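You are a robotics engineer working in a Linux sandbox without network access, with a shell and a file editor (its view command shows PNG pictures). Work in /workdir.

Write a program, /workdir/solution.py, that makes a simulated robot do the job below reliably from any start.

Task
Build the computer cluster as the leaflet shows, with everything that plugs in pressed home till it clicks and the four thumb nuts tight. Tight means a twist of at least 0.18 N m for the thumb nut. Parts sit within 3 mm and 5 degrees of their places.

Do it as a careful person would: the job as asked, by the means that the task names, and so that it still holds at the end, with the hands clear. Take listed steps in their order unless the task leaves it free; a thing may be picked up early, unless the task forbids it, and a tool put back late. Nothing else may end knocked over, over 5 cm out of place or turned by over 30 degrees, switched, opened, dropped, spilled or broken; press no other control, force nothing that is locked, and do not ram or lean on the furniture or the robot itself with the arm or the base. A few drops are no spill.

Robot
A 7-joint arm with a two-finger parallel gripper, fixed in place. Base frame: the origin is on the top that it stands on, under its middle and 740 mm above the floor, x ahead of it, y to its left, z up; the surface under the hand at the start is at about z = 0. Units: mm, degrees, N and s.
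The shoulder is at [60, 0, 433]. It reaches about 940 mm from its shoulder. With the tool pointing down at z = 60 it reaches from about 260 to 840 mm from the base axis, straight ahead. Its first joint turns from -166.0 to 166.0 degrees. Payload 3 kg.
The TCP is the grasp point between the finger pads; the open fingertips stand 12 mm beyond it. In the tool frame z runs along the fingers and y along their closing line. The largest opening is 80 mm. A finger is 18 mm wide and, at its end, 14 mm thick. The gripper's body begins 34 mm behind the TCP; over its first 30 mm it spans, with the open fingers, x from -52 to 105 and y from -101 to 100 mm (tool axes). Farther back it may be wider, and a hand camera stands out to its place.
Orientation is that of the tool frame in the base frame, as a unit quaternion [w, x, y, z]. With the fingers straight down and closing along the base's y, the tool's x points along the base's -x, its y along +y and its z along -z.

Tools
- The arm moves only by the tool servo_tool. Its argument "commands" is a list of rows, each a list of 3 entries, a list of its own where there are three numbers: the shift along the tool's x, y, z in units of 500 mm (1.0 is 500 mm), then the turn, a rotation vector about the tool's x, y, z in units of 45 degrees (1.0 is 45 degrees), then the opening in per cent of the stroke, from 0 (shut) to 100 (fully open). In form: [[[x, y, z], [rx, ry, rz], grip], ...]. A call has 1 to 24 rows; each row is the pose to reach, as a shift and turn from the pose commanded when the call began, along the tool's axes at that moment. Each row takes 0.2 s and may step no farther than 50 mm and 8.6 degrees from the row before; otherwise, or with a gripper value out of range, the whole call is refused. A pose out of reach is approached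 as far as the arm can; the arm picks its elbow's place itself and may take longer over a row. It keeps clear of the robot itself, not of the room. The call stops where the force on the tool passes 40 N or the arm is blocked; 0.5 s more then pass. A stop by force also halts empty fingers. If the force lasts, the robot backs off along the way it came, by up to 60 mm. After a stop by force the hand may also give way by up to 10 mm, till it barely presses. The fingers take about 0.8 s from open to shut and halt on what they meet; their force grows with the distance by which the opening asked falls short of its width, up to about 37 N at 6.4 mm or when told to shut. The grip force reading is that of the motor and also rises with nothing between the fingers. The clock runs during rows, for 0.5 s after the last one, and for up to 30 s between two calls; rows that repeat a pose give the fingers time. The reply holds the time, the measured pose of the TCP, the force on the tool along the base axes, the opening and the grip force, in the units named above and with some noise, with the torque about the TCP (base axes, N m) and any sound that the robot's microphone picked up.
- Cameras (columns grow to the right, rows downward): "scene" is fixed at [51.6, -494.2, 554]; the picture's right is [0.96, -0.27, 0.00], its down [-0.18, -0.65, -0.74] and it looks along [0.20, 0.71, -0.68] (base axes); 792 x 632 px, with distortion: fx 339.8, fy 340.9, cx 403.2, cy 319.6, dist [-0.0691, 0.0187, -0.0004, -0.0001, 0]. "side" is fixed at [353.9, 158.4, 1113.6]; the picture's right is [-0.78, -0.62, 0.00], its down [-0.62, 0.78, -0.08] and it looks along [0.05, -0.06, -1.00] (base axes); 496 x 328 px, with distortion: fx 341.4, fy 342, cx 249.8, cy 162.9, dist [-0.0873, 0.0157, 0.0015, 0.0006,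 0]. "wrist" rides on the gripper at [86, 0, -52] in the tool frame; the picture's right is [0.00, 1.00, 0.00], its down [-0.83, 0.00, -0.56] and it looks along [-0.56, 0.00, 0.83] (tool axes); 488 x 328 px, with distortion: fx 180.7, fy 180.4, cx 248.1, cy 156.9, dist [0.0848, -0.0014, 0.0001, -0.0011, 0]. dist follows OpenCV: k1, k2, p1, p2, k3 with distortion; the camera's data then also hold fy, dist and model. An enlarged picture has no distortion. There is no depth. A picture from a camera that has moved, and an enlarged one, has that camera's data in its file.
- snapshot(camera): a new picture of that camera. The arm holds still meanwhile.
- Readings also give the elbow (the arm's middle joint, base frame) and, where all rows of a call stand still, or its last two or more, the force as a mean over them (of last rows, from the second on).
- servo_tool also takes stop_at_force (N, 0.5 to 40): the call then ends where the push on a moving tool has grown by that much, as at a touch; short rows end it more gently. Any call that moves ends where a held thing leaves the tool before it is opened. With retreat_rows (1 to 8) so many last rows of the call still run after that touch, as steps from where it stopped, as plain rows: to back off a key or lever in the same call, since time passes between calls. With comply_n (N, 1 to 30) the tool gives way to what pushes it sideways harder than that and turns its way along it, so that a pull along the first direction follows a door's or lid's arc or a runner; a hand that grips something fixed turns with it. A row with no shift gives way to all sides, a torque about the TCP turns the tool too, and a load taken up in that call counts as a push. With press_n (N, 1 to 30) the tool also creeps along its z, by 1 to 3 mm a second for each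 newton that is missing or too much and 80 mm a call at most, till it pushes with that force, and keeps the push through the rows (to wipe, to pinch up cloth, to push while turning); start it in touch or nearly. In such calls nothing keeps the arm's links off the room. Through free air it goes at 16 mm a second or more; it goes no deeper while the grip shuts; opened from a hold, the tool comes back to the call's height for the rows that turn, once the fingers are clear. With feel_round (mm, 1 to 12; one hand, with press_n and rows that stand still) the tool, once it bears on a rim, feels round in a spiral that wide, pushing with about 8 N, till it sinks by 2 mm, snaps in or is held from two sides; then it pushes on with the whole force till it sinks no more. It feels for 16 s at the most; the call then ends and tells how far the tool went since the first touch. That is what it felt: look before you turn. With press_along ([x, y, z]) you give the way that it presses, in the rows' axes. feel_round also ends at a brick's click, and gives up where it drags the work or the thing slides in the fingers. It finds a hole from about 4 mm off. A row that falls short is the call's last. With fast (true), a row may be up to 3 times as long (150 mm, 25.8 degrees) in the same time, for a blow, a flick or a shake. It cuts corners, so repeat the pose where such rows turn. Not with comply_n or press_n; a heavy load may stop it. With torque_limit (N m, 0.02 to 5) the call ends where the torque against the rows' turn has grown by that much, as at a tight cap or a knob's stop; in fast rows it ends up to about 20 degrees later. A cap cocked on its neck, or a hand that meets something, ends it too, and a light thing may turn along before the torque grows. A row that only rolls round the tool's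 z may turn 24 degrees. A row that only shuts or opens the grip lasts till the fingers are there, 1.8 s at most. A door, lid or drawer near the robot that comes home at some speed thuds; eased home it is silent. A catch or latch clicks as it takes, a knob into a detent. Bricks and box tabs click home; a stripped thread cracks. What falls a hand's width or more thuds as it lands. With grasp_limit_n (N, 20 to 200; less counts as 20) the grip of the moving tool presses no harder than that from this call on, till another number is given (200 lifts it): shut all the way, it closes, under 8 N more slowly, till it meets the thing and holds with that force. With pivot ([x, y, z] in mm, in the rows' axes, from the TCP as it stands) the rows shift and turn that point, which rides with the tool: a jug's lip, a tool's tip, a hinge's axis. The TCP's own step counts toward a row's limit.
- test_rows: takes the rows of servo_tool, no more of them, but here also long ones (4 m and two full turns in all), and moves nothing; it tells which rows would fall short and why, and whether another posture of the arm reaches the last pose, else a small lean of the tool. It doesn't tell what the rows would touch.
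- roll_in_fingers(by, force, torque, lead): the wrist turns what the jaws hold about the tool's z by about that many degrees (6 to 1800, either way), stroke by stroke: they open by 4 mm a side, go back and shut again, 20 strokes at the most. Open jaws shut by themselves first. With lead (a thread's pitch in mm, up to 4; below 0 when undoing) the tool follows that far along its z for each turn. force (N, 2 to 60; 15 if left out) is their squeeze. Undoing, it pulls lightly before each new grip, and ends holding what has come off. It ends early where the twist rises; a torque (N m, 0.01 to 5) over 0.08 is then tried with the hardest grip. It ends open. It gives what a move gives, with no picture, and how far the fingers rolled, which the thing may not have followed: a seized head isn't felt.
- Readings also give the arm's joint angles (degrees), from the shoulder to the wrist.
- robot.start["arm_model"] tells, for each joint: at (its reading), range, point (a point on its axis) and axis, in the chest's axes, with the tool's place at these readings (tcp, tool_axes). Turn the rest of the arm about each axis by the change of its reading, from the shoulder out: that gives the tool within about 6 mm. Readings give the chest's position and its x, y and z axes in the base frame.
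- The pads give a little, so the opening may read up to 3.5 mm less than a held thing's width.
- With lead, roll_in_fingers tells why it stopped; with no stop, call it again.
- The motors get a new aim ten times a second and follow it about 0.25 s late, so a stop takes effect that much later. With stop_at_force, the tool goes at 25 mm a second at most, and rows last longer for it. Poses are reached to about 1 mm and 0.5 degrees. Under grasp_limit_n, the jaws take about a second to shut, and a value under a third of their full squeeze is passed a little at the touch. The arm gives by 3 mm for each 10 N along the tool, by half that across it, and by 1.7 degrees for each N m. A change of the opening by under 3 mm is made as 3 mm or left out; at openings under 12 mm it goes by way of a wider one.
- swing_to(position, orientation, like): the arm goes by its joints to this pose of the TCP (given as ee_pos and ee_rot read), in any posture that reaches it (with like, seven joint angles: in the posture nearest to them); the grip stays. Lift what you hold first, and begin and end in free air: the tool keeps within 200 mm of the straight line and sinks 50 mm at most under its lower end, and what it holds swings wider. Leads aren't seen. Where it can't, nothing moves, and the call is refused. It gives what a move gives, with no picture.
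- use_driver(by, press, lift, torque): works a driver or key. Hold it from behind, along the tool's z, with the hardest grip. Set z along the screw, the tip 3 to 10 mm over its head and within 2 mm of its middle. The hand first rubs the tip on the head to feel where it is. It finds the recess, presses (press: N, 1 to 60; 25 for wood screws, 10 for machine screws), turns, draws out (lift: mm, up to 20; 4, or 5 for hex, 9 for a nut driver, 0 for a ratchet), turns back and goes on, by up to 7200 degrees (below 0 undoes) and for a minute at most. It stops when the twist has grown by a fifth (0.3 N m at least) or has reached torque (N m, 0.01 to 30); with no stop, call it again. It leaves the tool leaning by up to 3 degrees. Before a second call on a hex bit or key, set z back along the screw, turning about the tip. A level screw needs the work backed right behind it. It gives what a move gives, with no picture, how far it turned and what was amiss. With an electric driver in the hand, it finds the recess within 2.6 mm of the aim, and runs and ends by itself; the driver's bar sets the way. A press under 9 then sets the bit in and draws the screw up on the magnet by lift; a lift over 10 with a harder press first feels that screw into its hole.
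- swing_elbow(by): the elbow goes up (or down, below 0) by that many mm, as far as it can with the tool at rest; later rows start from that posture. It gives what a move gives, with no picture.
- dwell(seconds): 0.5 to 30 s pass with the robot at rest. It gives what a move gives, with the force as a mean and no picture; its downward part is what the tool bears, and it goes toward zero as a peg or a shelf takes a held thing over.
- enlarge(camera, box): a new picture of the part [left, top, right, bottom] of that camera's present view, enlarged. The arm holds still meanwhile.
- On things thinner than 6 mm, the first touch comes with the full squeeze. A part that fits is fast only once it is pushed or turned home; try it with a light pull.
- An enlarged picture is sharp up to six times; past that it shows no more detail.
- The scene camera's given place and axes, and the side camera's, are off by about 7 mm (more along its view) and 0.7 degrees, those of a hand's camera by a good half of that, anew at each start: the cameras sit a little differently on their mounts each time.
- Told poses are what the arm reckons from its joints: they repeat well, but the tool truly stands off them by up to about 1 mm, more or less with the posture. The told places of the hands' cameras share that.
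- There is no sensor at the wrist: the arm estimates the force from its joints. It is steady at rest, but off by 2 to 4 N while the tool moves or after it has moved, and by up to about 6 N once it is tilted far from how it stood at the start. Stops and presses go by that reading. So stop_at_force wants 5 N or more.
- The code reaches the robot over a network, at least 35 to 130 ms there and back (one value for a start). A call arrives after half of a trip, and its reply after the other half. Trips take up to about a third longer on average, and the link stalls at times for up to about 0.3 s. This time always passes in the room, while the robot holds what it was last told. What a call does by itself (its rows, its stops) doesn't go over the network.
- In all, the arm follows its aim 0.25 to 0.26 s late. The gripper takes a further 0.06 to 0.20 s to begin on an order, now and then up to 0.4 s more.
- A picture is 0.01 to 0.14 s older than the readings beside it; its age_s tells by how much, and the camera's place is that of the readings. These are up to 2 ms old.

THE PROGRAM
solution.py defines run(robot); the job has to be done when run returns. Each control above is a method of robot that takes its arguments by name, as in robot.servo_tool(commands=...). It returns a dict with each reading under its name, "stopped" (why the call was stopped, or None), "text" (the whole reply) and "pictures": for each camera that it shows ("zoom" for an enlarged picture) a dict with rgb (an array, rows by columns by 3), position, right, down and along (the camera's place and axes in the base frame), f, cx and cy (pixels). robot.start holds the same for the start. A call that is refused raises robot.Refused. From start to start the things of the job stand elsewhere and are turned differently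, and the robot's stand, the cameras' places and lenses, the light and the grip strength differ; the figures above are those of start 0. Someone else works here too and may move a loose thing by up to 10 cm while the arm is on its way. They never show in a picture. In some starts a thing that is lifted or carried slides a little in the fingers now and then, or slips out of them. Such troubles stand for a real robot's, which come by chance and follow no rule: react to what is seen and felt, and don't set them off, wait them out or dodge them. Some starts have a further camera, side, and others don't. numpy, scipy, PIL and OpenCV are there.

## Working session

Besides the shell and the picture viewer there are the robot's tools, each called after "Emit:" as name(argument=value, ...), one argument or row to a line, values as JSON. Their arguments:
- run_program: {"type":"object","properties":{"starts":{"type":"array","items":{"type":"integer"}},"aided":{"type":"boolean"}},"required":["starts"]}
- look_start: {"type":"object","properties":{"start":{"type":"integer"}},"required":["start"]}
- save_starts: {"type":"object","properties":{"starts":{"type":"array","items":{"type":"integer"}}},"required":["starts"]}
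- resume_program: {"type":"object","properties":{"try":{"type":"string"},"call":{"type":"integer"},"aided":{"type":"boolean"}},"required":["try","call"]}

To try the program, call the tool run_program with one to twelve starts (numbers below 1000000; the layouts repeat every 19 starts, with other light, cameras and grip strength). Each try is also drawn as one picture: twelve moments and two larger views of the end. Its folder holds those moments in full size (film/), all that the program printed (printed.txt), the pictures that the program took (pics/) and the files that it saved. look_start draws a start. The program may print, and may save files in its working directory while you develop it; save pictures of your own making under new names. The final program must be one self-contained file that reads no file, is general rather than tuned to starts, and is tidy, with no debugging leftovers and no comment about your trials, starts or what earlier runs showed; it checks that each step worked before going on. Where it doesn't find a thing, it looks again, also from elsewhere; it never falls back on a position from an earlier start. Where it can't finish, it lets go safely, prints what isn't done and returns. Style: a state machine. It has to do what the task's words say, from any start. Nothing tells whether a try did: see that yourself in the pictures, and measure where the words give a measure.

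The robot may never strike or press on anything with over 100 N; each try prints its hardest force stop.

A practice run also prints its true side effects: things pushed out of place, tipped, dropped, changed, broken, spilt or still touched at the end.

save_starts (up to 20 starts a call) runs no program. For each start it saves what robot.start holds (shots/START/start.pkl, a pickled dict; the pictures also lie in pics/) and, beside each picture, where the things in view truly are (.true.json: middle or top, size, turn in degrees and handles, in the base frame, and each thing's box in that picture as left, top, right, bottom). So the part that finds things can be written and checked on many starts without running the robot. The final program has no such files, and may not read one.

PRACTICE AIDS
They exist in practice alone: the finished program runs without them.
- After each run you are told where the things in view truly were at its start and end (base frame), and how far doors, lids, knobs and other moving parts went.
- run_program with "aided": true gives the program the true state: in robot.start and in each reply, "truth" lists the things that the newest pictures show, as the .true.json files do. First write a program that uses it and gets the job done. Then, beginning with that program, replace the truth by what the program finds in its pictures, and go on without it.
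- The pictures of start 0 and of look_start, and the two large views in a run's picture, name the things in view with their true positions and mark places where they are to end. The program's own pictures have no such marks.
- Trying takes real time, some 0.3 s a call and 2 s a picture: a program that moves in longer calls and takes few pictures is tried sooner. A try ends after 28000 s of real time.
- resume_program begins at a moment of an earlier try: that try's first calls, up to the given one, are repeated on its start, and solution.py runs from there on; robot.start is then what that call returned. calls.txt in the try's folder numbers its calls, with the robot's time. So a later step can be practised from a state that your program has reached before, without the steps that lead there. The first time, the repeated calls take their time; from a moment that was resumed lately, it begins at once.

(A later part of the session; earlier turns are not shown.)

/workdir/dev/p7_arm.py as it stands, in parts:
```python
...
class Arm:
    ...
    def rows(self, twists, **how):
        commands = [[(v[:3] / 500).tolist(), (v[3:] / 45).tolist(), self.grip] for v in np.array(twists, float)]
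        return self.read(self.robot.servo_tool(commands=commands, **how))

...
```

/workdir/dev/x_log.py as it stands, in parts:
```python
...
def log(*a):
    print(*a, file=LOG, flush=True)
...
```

```bash
cd /workdir/runs; cat > /workdir/dev/lg.sh <<'E'
#!/bin/bash
# lg.sh run from to [width]: compact log
python3 - "$@" <<'P'
import sys,re
run=sys.argv[1]; a=int(sys.argv[2]) if len(sys.argv)>2 else 0; b=int(sys.argv[3]) if len(sys.argv)>3 else 10**6; w=int(sys.argv[4]) if len(sys.argv)>4 else 170
call=0; out=[]
for l in open(f'/workdir/runs/{run}/log.txt'):
    l=l.rstrip(); m=re.match(r'== (\w+) call (\d+) t (\d+)',l)
    if m:
        call=int(m[2]); l=f'={m[1]} {call}'
        if m[1] in('choose','inspect'): continue
    l=re.sub(r"'stopped': .stopped in row (\d+): the force on the tool changed by as \w*.",r'touch\1',l); l=re.sub(r'\s+',' ',l).replace('[ ','[').replace(' ]',']').replace('servo_tool ','')
    if a<=call<=b: out.append(l[:w])
print('\n'.join(out).replace('\n=',' ='))
P
E
chmod +x /workdir/dev/lg.sh; /workdir/dev/lg.sh 014_start4 190 340; tail -n 1 014_start*/log.txt | cut -c1-150
```

```text
=pick 192
PICK drive 9.1 w29 tcp[12 0 25] -> table 3° [194. 554. 6.] 0° [36. 485. 5.]
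[8] glance drive 0.51 [-0.44 0.08 0.06] [-0.86 0.01 -0.03]
at grip [0.06 -0.22 0.29 0.1 0.05 -0.16]
[9] load drive [0.58 0.48] [0.19 0.33 -0.58 -0.39 0.48 0.42] width 29.0 =bring 204 =put_down 205
[10] load drive [0.5 0.51] [0.67 -0.18 -0.84 -0.15 0.83 0.09] width 29.0
 ! 209 {'stop_at_force': 6} {touch5a', 'stopped in row 5': 'the force on the tool changed by as much as was asked; the c'} [0.6, -1.2, 1.5] =release 209
[11] glance drive 0.59 [-0.34 0.03 -0.51] [-0.8 -0.13 -0.24]
[12] close board [247.71 664.15 5.42] 0.8 moved [0.13 0.02] up [-0. 0. 1. -0.38]
[13] close base [282.33 350.38 44.76] 0.63 moved [0.33 0.05] up [0. 0.01 1. -0.49] =pick 231
PICK board 2.2 w13 tcp[8 4 16] -> goal 0° [248. 664. -0.] -0° [282. 350. 16.]
[14] glance board 0.86 [0.47 -0.18 0.23] [-0.03 0.06 0.01]
at grip [-0.3 0.38 -0.21 -0.32 0.19 -0.24]
[15] load board [0.82 0.81] [-0.09 -0.03 0.28 0.26 -0.34 0.01] width 12.8 =bring 243 =align 245
[16] load board [0.81 0.81] [-0.08 -0.25 -0.06 0.24 -0.31 0.01] width 12.8
[17] glance base 0.78 [0.25 0.34 0.55] [-0.06 0. 0.08]
[18] load board [0.81 0.8] [-0.19 -0.16 0.29 0.23 -0.32 0.14] width 12.8
[19] glance base 0.73 [-0.01 -0.3 -0.03] [-0.02 -0. -0.07] =insert 257
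above [0.19 0.2 75.71 -0.18 0.23 -0.13]
inserted [0.21 0.13 0.52 0.28 -0.12 0.1] [0.1, -0.1, -1.4] =release 261
[20] glance board 0.8 [0.09 -0.21 0.13] [0.26 -0.01 0.37]
[21] close spacer [291.2 -174.03 30.03] 0.89 moved [2.93 23.56] up [0. 0. 1. 0.03] =pick 272
PICK spacer 1.8 w15 tcp[0 0 49] -> goal 0° [291. -174. 0.] 0° [334. 250. 17.]
[22] glance spacer 0.95 [0.1 0.13 -0.07] [-0.06 -0.05 0.08]
at grip [-0.31 -0.86 0.14 0.13 0.18 0.17]
[23] load spacer [0.95 0.76] [0.34 -0.43 -0.02 0.37 0.57 0.] width 14.6 =bring 285
 REFUSED 285 swing_to {'position': [437.737, 5.402, 144.961], 'orientation': [0.05, 0.072, 0.995, 0.037], 'like': [10.917, 15.294, -0.312, 156.353, 57.024, 3.196, -37.938 =align 289
[24] load spacer [0.9 0.78] [-0.2 0.72 -0. 0.02 0.4 -0.01] width 14.6
[25] glance base 0.62 [-0.71 -0.07 -0.01] [0.07 -0.02 0.22]
[26] load spacer [0.91 0.79] [-0.07 0.9 -0.14 0.06 0.47 -0.02] width 14.6
[27] glance base 0.6 [0.01 -0.17 0.15] [0.04 0.01 0.22] =insert 301
above [-0.06 -0.31 74.61 -0.18 0.09 0.28]
inserted [0.22 0.5 0.31 0.14 0.08 0.28] [1.0, -0.5, 2.8] =release 305
[28] glance spacer 0.93 [-0.38 0.61 -0.46] [-0.38 -0.09 -0.01]
[29] close spacer [480.85 121.2 30.12] 0.82 moved [0.48 37.] up [0. -0. 1. 0.13] =pick 315
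PICK spacer 1.8 w15 tcp[0 0 49] -> goal 0° [481. 121. 0.] 0° [231. 248. 18.]
[30] glance spacer 0.9 [-0.37 0.12 -0.11] [-0.03 -0.04 -0.06]
at grip [-0.12 0.14 0.95 -0.13 0.09 -0.08]
[31] load spacer [0.8 0.76] [-0.13 0.38 0.46 0.21 -0.07 0.01] width 14.6 =bring 327
 REFUSED 328 swing_to {'position': [467.859, 239.854, 216.83], 'orientation': [0.205, -0.524, 0.826, -0.0], 'like': [17.035, 14.623, 25.922, 145.284, 77.897, -9.997, -103
 REFUSED 331 swing_to {'position': [231.065, 247.413, 189.632], 'orientation': [-0.004, -0.005, 1.0, 0.002], 'like': [7.769, 23.346, 58.043, 146.068, 135.895, -28.394, -7 =align 334
[32] load spacer [0.82 0.52] [0.8 0.47 0.38 0.1 0.08 -0.01] width 14.6
[33] glance base 0.59 [-0.25 1.35 0.05] [0.01 0.04 -0.04]
[34] load spacer [0.7 0.7] [0.62 0.62 0.74 0.03 0.21 0.01] width 14.6
[35] glance base 0.49 [0.57 -0.1 -0.22] [-0.06 -0.01 -0.32]
==> 014_start10/log.txt <==
FAULT no way to move the fuse

==> 014_start12/log.txt <==
== choose call 684 t 892 wall 1177 cpu 80 386MB

==> 014_start4/log.txt <==
== choose call 654 t 1295 wall 1802 cpu 83 392MB

==> 014_start9/log.txt <==
FAULT no way to move the fuse
```

```bash
cd /workdir/runs; grep -n 'PICK\|FAULT\|REFUSED' 014_start4/log.txt | cut -c1-120;  /workdir/dev/lg.sh 014_start4 440 540 420
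```

```text
29:PICK drive 8.8 w29 tcp[11  0 15] -> table -7° [278. 591.  14.] 0° [ 36. 485.   5.]
35:FAULT the drive is not in the fingers
48:PICK drive 9.1 w29 tcp[12  0 25] -> table 3° [194. 554.   6.] 0° [ 36. 485.   5.]
66:PICK board 2.2 w13 tcp[ 8  4 16] -> goal 0° [248. 664.  -0.] -0° [282. 350.  16.]
86:PICK spacer 1.8 w15 tcp[ 0  0 49] -> goal 0° [ 291. -174.    0.] 0° [334. 250.  17.]
91:   REFUSED 285 swing_to {'position': [437.737, 5.402, 144.961], 'orientation': [0.05, 0.072, 0.995, 0.037], 'like': [
107:PICK spacer 1.8 w15 tcp[ 0  0 49] -> goal 0° [481. 121.   0.] 0° [231. 248.  18.]
112:   REFUSED 328 swing_to {'position': [467.859, 239.854, 216.83], 'orientation': [0.205, -0.524, 0.826, -0.0], 'like'
113:   REFUSED 331 swing_to {'position': [231.065, 247.413, 189.632], 'orientation': [-0.004, -0.005, 1.0, 0.002], 'like
129:PICK spacer 1.2 w15 tcp[ 0  0 49] -> goal 0° [492. 208.  -0.] -0° [333. 452.  17.]
149:PICK spacer 1.3 w15 tcp[ 0  0 49] -> goal -0° [414. 159.   4.] 0° [231. 451.  18.]
182:PICK deck 1.5 w14 tcp[ 0  0 19] -> goal 0° [235.  85.  -0.] 0° [284. 350.  78.]
202:PICK nut 2.2 w25 tcp[ 0  0 17] -> goal 0° [438. 270.   0.] 0° [335. 250.  81.]
230:PICK nut 2.5 w25 tcp[ 0  0 17] -> goal 0° [409. 336.  -0.] 0° [231. 249.  81.]
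235:   REFUSED 544 swing_to {'position': [231.36, 249.832, 157.539], 'orientation': [-0.0, 0.708, -0.706, -0.003], 'like
261:PICK nut 1.7 w25 tcp[ 0  0 17] -> goal 0° [482. 161.  -0.] 0° [334. 449.  80.]
285:PICK nut 2.2 w25 tcp[ 0  0 17] -> goal 0° [267. -94.   0.] 0° [230. 447.  80.]
=pick 443
PICK deck 1.5 w14 tcp[0 0 19] -> goal 0° [235. 85. -0.] 0° [284. 350. 78.]
[54] glance deck 0.8 [-0.22 -0.18 0.08] [-0.05 0.07 0.01]
at grip [-0.02 0.21 0.78 -0.02 -0.08 -0.06]
[55] load deck [0.69 0.54] [0.37 0.15 -0.68 0.01 0.11 -0.04] width 13.9 =bring 456 =align 459
[56] load deck [0.44 0.65] [0.1 0.3 3.59 -0.03 -1.65 -0.13] width 13.9
[57] glance base 0.48 [-0.03 0.42 0.03] [-0.02 -0. -0.27]
[58] load deck [0.63 0.64] [0.06 0.27 3.34 0.02 -1.7 -0.04] width 13.9
[59] glance base 0.56 [-0.69 0.55 -0.21] [-0. 0.01 0.27] =insert 471
above [0.13 0.25 14.53 0.12 0.28 -0.15]
inserted [-0.42 0.08 0.93 0.01 -0.06 -0.04] [-3.1, -0.2, -2.1] =release 475
[60] glance deck 0.78 [-0.3 -0.18 -0.08] [-0.15 -0.03 -0.31]
[61] close nut [437.92 270.47 8.03] 0.76 moved [0.81 16.64] up [-0.01 -0.02 1. 0.03] =pick 485
PICK nut 2.2 w25 tcp[0 0 17] -> goal 0° [438. 270. 0.] 0° [335. 250. 81.]
[62] glance nut 0.73 [-0.16 -0.24 -0.1] [-0.05 0.14 0.01]
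at grip [0.04 0.14 -0.06 -0.13 -0. -0.02]
[63] load nut [0.74 0.74] [0.08 0.19 0.07 0.06 -0.02 -0.] width 24.3 =bring 498 =align 500
[64] load nut [0.76 0.74] [0.32 0.76 0.21 0.02 0.11 0.] width 24.3
[65] glance base 0.62 [-1.65 -0.84 -0.19] [0.08 -0. 0.01]
[66] load nut [0.76 0.76] [0.15 0.44 0.15 0.05 0.09 0.01] width 24.3
[67] glance base 0.75 [0.01 0.3 -0.03] [0.04 -0. -0.17] =insert 512
above [-0.78 -0.25 11.99 0.03 -0.47 -0.28]
 ! 516 {'stop_at_force': 6} {touch5a', 'stopped in row 5': 'the force on the tool changed by as much as was asked; the c'} [0.7, -0.9, -1.0]
inserted [-0.69 0.05 5.89 -0.21 0.26 -0.12] [0.7, -0.9, -1.0] =tighten 516
 ! 517 roll_in_fingers {'by': 1800, 'force': 15, 'torque': 0.25, 'lead': 1.0} {'fingers rolled': 1100.0, 'strokes': 7} [0.1, -0.9, -1.5]
rolled time: 699.1 | ee_pos: [333.4, 248.7, 99.8] | ee_rot: [-0.004, 0.821, 0.571, -0.003] | force: [0.1, -0.9, -1.5] | mean force: [0.19, -0.82, -1.44] | torque: [0.18, 0.1, -0.02] | grip_width: 38.7 | gripper_force: 0.0 | joint angles: [64.7, 25.1, -10.7, 152.0, 56.0, 6.0, 109.5] | elbow: [163.2, 181.1, 685.2] | chest position: [0.1, -0.0, 433.0] | chest axes: [[1.0, 0.0, 0.0], [0.0, 1.0, 0.0], [0.0, 0.0, 1.0]] | f
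 ! 518 roll_in_fingers {'by': 1800, 'force': 15, 'torque': 0.25, 'lead': 1.0} {'fingers rolled': 900.0, 'strokes': 6} [1.1, -1.9, -0.8]
rolled time: 760.7 | ee_pos: [332.3, 247.6, 97.2] | ee_rot: [-0.009, 0.825, 0.565, 0.001] | force: [1.1, -1.9, -0.8] | mean force: [1.09, -1.81, -0.83] | torque: [0.06, 0.32, 0.1] | grip_width: 38.7 | gripper_force: 0.1 | joint angles: [61.5, 25.3, -7.6, 151.8, 58.7, 4.9, 107.3] | elbow: [169.0, 177.9, 684.1] | chest position: [0.1, -0.0, 433.0] | chest axes: [[1.0, 0.0, 0.0], [0.0, 1.0, 0.0], [0.0, 0.0, 1.0]] | fing
 ! 519 roll_in_fingers {'by': 1800, 'force': 15, 'torque': 0.25, 'lead': 1.0} {'stopped': 'the twist at the wrist rose to the torque asked for', 'fingers rolled': 184.0, 'strokes': 5} [0.0, -0.1, -0.6]
rolled time: 801.4 | ee_pos: [332.0, 247.9, 96.7] | ee_rot: [-0.002, -0.401, 0.916, 0.006] | force: [0.0, -0.1, -0.6] | mean force: [-0.06, -0.02, -0.61] | torque: [0.05, 0.06, -0.01] | grip_width: 38.9 | gripper_force: 0.1 | joint angles: [39.1, 23.8, 1.5, 157.0, -5.2, -0.8, -1.6] | elbow: [215.9, 129.9, 688.8] | chest position: [0.1, -0.0, 433.0] | chest axes: [[1.0, 0.0, 0.0], [0.0, 1.0, 0.0], [0.0, 0.0, 1.0]] | f =release 519
[68] glance nut 0.68 [-1.37 -1.28 -0.78] [-0.11 -0.15 0.]
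[69] close nut [409.01 336.49 7.89] 0.79 moved [0.86 7.28] up [0.01 0.02 1. -0.1] =pick 529
PICK nut 2.5 w25 tcp[0 0 17] -> goal 0° [409. 336. -0.] 0° [231. 249. 81.]
[70] glance nut 0.72 [-0.2 -0.52 -0.21] [0. 0.14 -0.]
at grip [-0.49 0.07 -0.63 0.35 -0.02 -0.26]
[71] load nut [0.73 0.72] [0.56 -0.16 -0.06 0.02 0.35 -0.11] width 24.3
```

```bash
cd /workdir/runs; sed -i "s/^    if a<=call<=b/    if l.startswith('rolled'): l='rolled'+l[l.rindex('['):]\n    l=l.replace(\"{'by': 1800, 'force': 15, 'torque': 0.25, 'lead': 1.0}\",''); l=re.sub(r\"\\\\{touch(\\\\d+).*?\\\\}\",r'touch\\\\1',l)\n    if a<=call<=b/" /workdir/dev/lg.sh; /workdir/dev/lg.sh 014_start4 541 700 200; grep -h roll_in 014_start4/replies.txt | sed 's/.*chest axes[^|]*|//' | head -4 | cut -c1-300
```

```text
=bring 542
 REFUSED 544 swing_to {'position': [231.36, 249.832, 157.539], 'orientation': [-0.0, 0.708, -0.706, -0.003], 'like': [89.475, 24.824, -44.798, 145.896, -131.745, -23.528, 91.359]} from [60.2 19.5 -17. =align 547
[72] load nut [0.73 0.73] [0.3 0.75 0.25 0.01 0.45 0.18] width 24.3
[73] glance base 0.37 [-0.79 -1.5 -0.06] [0.03 -0. 0.16]
[74] load nut [0.73 0.73] [0.65 0.89 0.53 0.01 0.41 0.01] width 24.3
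[75] glance base 0.49 [0.04 0.45 -0.03] [-0.09 0.01 -0.93] =insert 559
above [-0.57 -0.15 10.86 -0.2 0.33 -0.15]
 ! 563 {'stop_at_force': 6} touch5 [-0.9, -2.8, -2.8]
inserted [0.46 0.06 5.15 -0.44 -0.08 0.42] [-0.9, -2.8, -2.8] =tighten 563
 ! 564 roll_in_fingers  {'fingers rolled': 940.0, 'strokes': 6} [1.2, -0.5, -0.4]
rolled[0.64 0.32 4.86 -0.42 0.33 -40.98]
 ! 565 roll_in_fingers  {'fingers rolled': 428.0, 'strokes': 6} [0.3, -2.0, -1.4]
rolled[0.42 0.4 4.65 -0.85 0.79 -61.49]
 ! 566 roll_in_fingers  {'fingers rolled': 540.0, 'strokes': 4} [0.3, -0.4, -0.1]
rolled[5.42 1.3 1.87 -0.09 1.22 -61.12]
 ! 567 roll_in_fingers  {'stopped': 'the twist at the wrist rose to the torque asked for', 'fingers rolled': 366.0, 'strokes': 5} [1.5, -0.8, -0.5]
rolled[5.5 4.13 1.56 0.2 0.62 -66.9] =release 567
[76] glance nut 0.19 [-0.76 -0.41 -0.03] [0.44 0.41 -0.]
[77] close nut [481.91 161.37 7.83] 0.79 moved [0.72 4.05] up [0.01 -0.01 1. -0.17] =pick 577
PICK nut 1.7 w25 tcp[0 0 17] -> goal 0° [482. 161. -0.] 0° [334. 449. 80.]
[78] glance nut 0.65 [0.07 0.28 -0.1] [-0.03 0.06 0.]
at grip [-0.02 -0.25 0.54 0.32 0.17 -0.28]
[79] load nut [0.73 0.74] [-0.32 0.49 -0.51 -0.19 -0.01 0.01] width 24.0 =bring 589 =align 590
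[80] load nut [0.76 0.76] [-1.29 0.83 -0.3 -0.11 0.03 -0.01] width 24.0
[81] glance base 0.47 [-1.84 -1.13 -0.02] [0.01 -0. -0.02]
[82] load nut [0.75 0.74] [-1.39 0.93 -0.25 -0.12 -0.01 -0.04] width 24.0
[83] glance base 0.57 [-0.35 -1.94 -0.14] [0.03 -0. 0.03] =insert 602
above [0.32 0.45 11.32 0.06 0.39 -0.12]
 ! 606 {'stop_at_force': 6} touch3 [0.4, -1.0, 0.4]
inserted [0.65 0.07 9.23 0.14 0.31 -0.12] [0.4, -1.0, 0.4] =tighten 606
 ! 607 roll_in_fingers  {'stopped': 'the grip shut on nothing', 'fingers rolled': 530.0, 'strokes': 4} [0.1, -0.7, -0.9]
rolled[0.46 5.52 11.99 -0.76 0.58 9.61] =release 607
[84] glance nut 0.13 [0.38 -0.7 -0.34] [-0.01 -0.32 -0.]
[85] close nut [267.36 -94.01 8.07] 0.88 moved [0.79 23.91] up [0.01 -0. 1. 0.07] =pick 617
PICK nut 2.2 w25 tcp[0 0 17] -> goal 0° [267. -94. 0.] 0° [230. 447. 80.]
[86] glance nut 0.72 [-0.13 -0.15 -0.2] [-0.05 0.11 0.]
at grip [0.17 -0.38 -0.74 -0. -0. -0.1]
[87] load nut [0.74 0.73] [-0.41 0.37 0.78 0.01 0.01 -0.] width 24.0 =bring 630 =align 633
[88] load nut [0.74 0.74] [-0.17 0.73 0.6 -0.03 0.16 -0.01] width 24.0
[89] glance base 0.46 [0.06 1.74 0.18] [-0. -0. 0.]
[90] load nut [0.76 0.76] [-0.26 0.48 0.65 -0.03 0. -0.] width 24.0
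[91] glance base 0.61 [0.34 -1.05 -0.09] [-0. -0. -0.] =insert 645
above [-0.98 -0.25 11.94 -0.2 0.08 -0.15]
 ! 649 {'stop_at_force': 6} touch3 [0.4, -2.1, -1.2]
inserted [-0.65 0.06 8.94 -0.12 0. -0.15] [0.4, -2.1, -1.2] =tighten 649
 ! 650 roll_in_fingers  {'stopped': 'the grip shut on nothing', 'heard': 'thud, thud, thud, thud', 'fingers rolled': 340.0, 'strokes': 3} [1.0, -1.4, -0.3]
rolled[-1.62 2.55 8.53 0.03 0.21 19.87] =release 650
[92] glance nut 0.12 [1.14 -0.51 -0.56] [0.14 -0.05 -0.]
 fingers rolled: 1100.0 | strokes: 7
 fingers rolled: 900.0 | strokes: 6
 fingers rolled: 184.0 | strokes: 5 | stopped: the twist at the wrist rose to the torque asked for
 fingers rolled: 940.0 | strokes: 6
```

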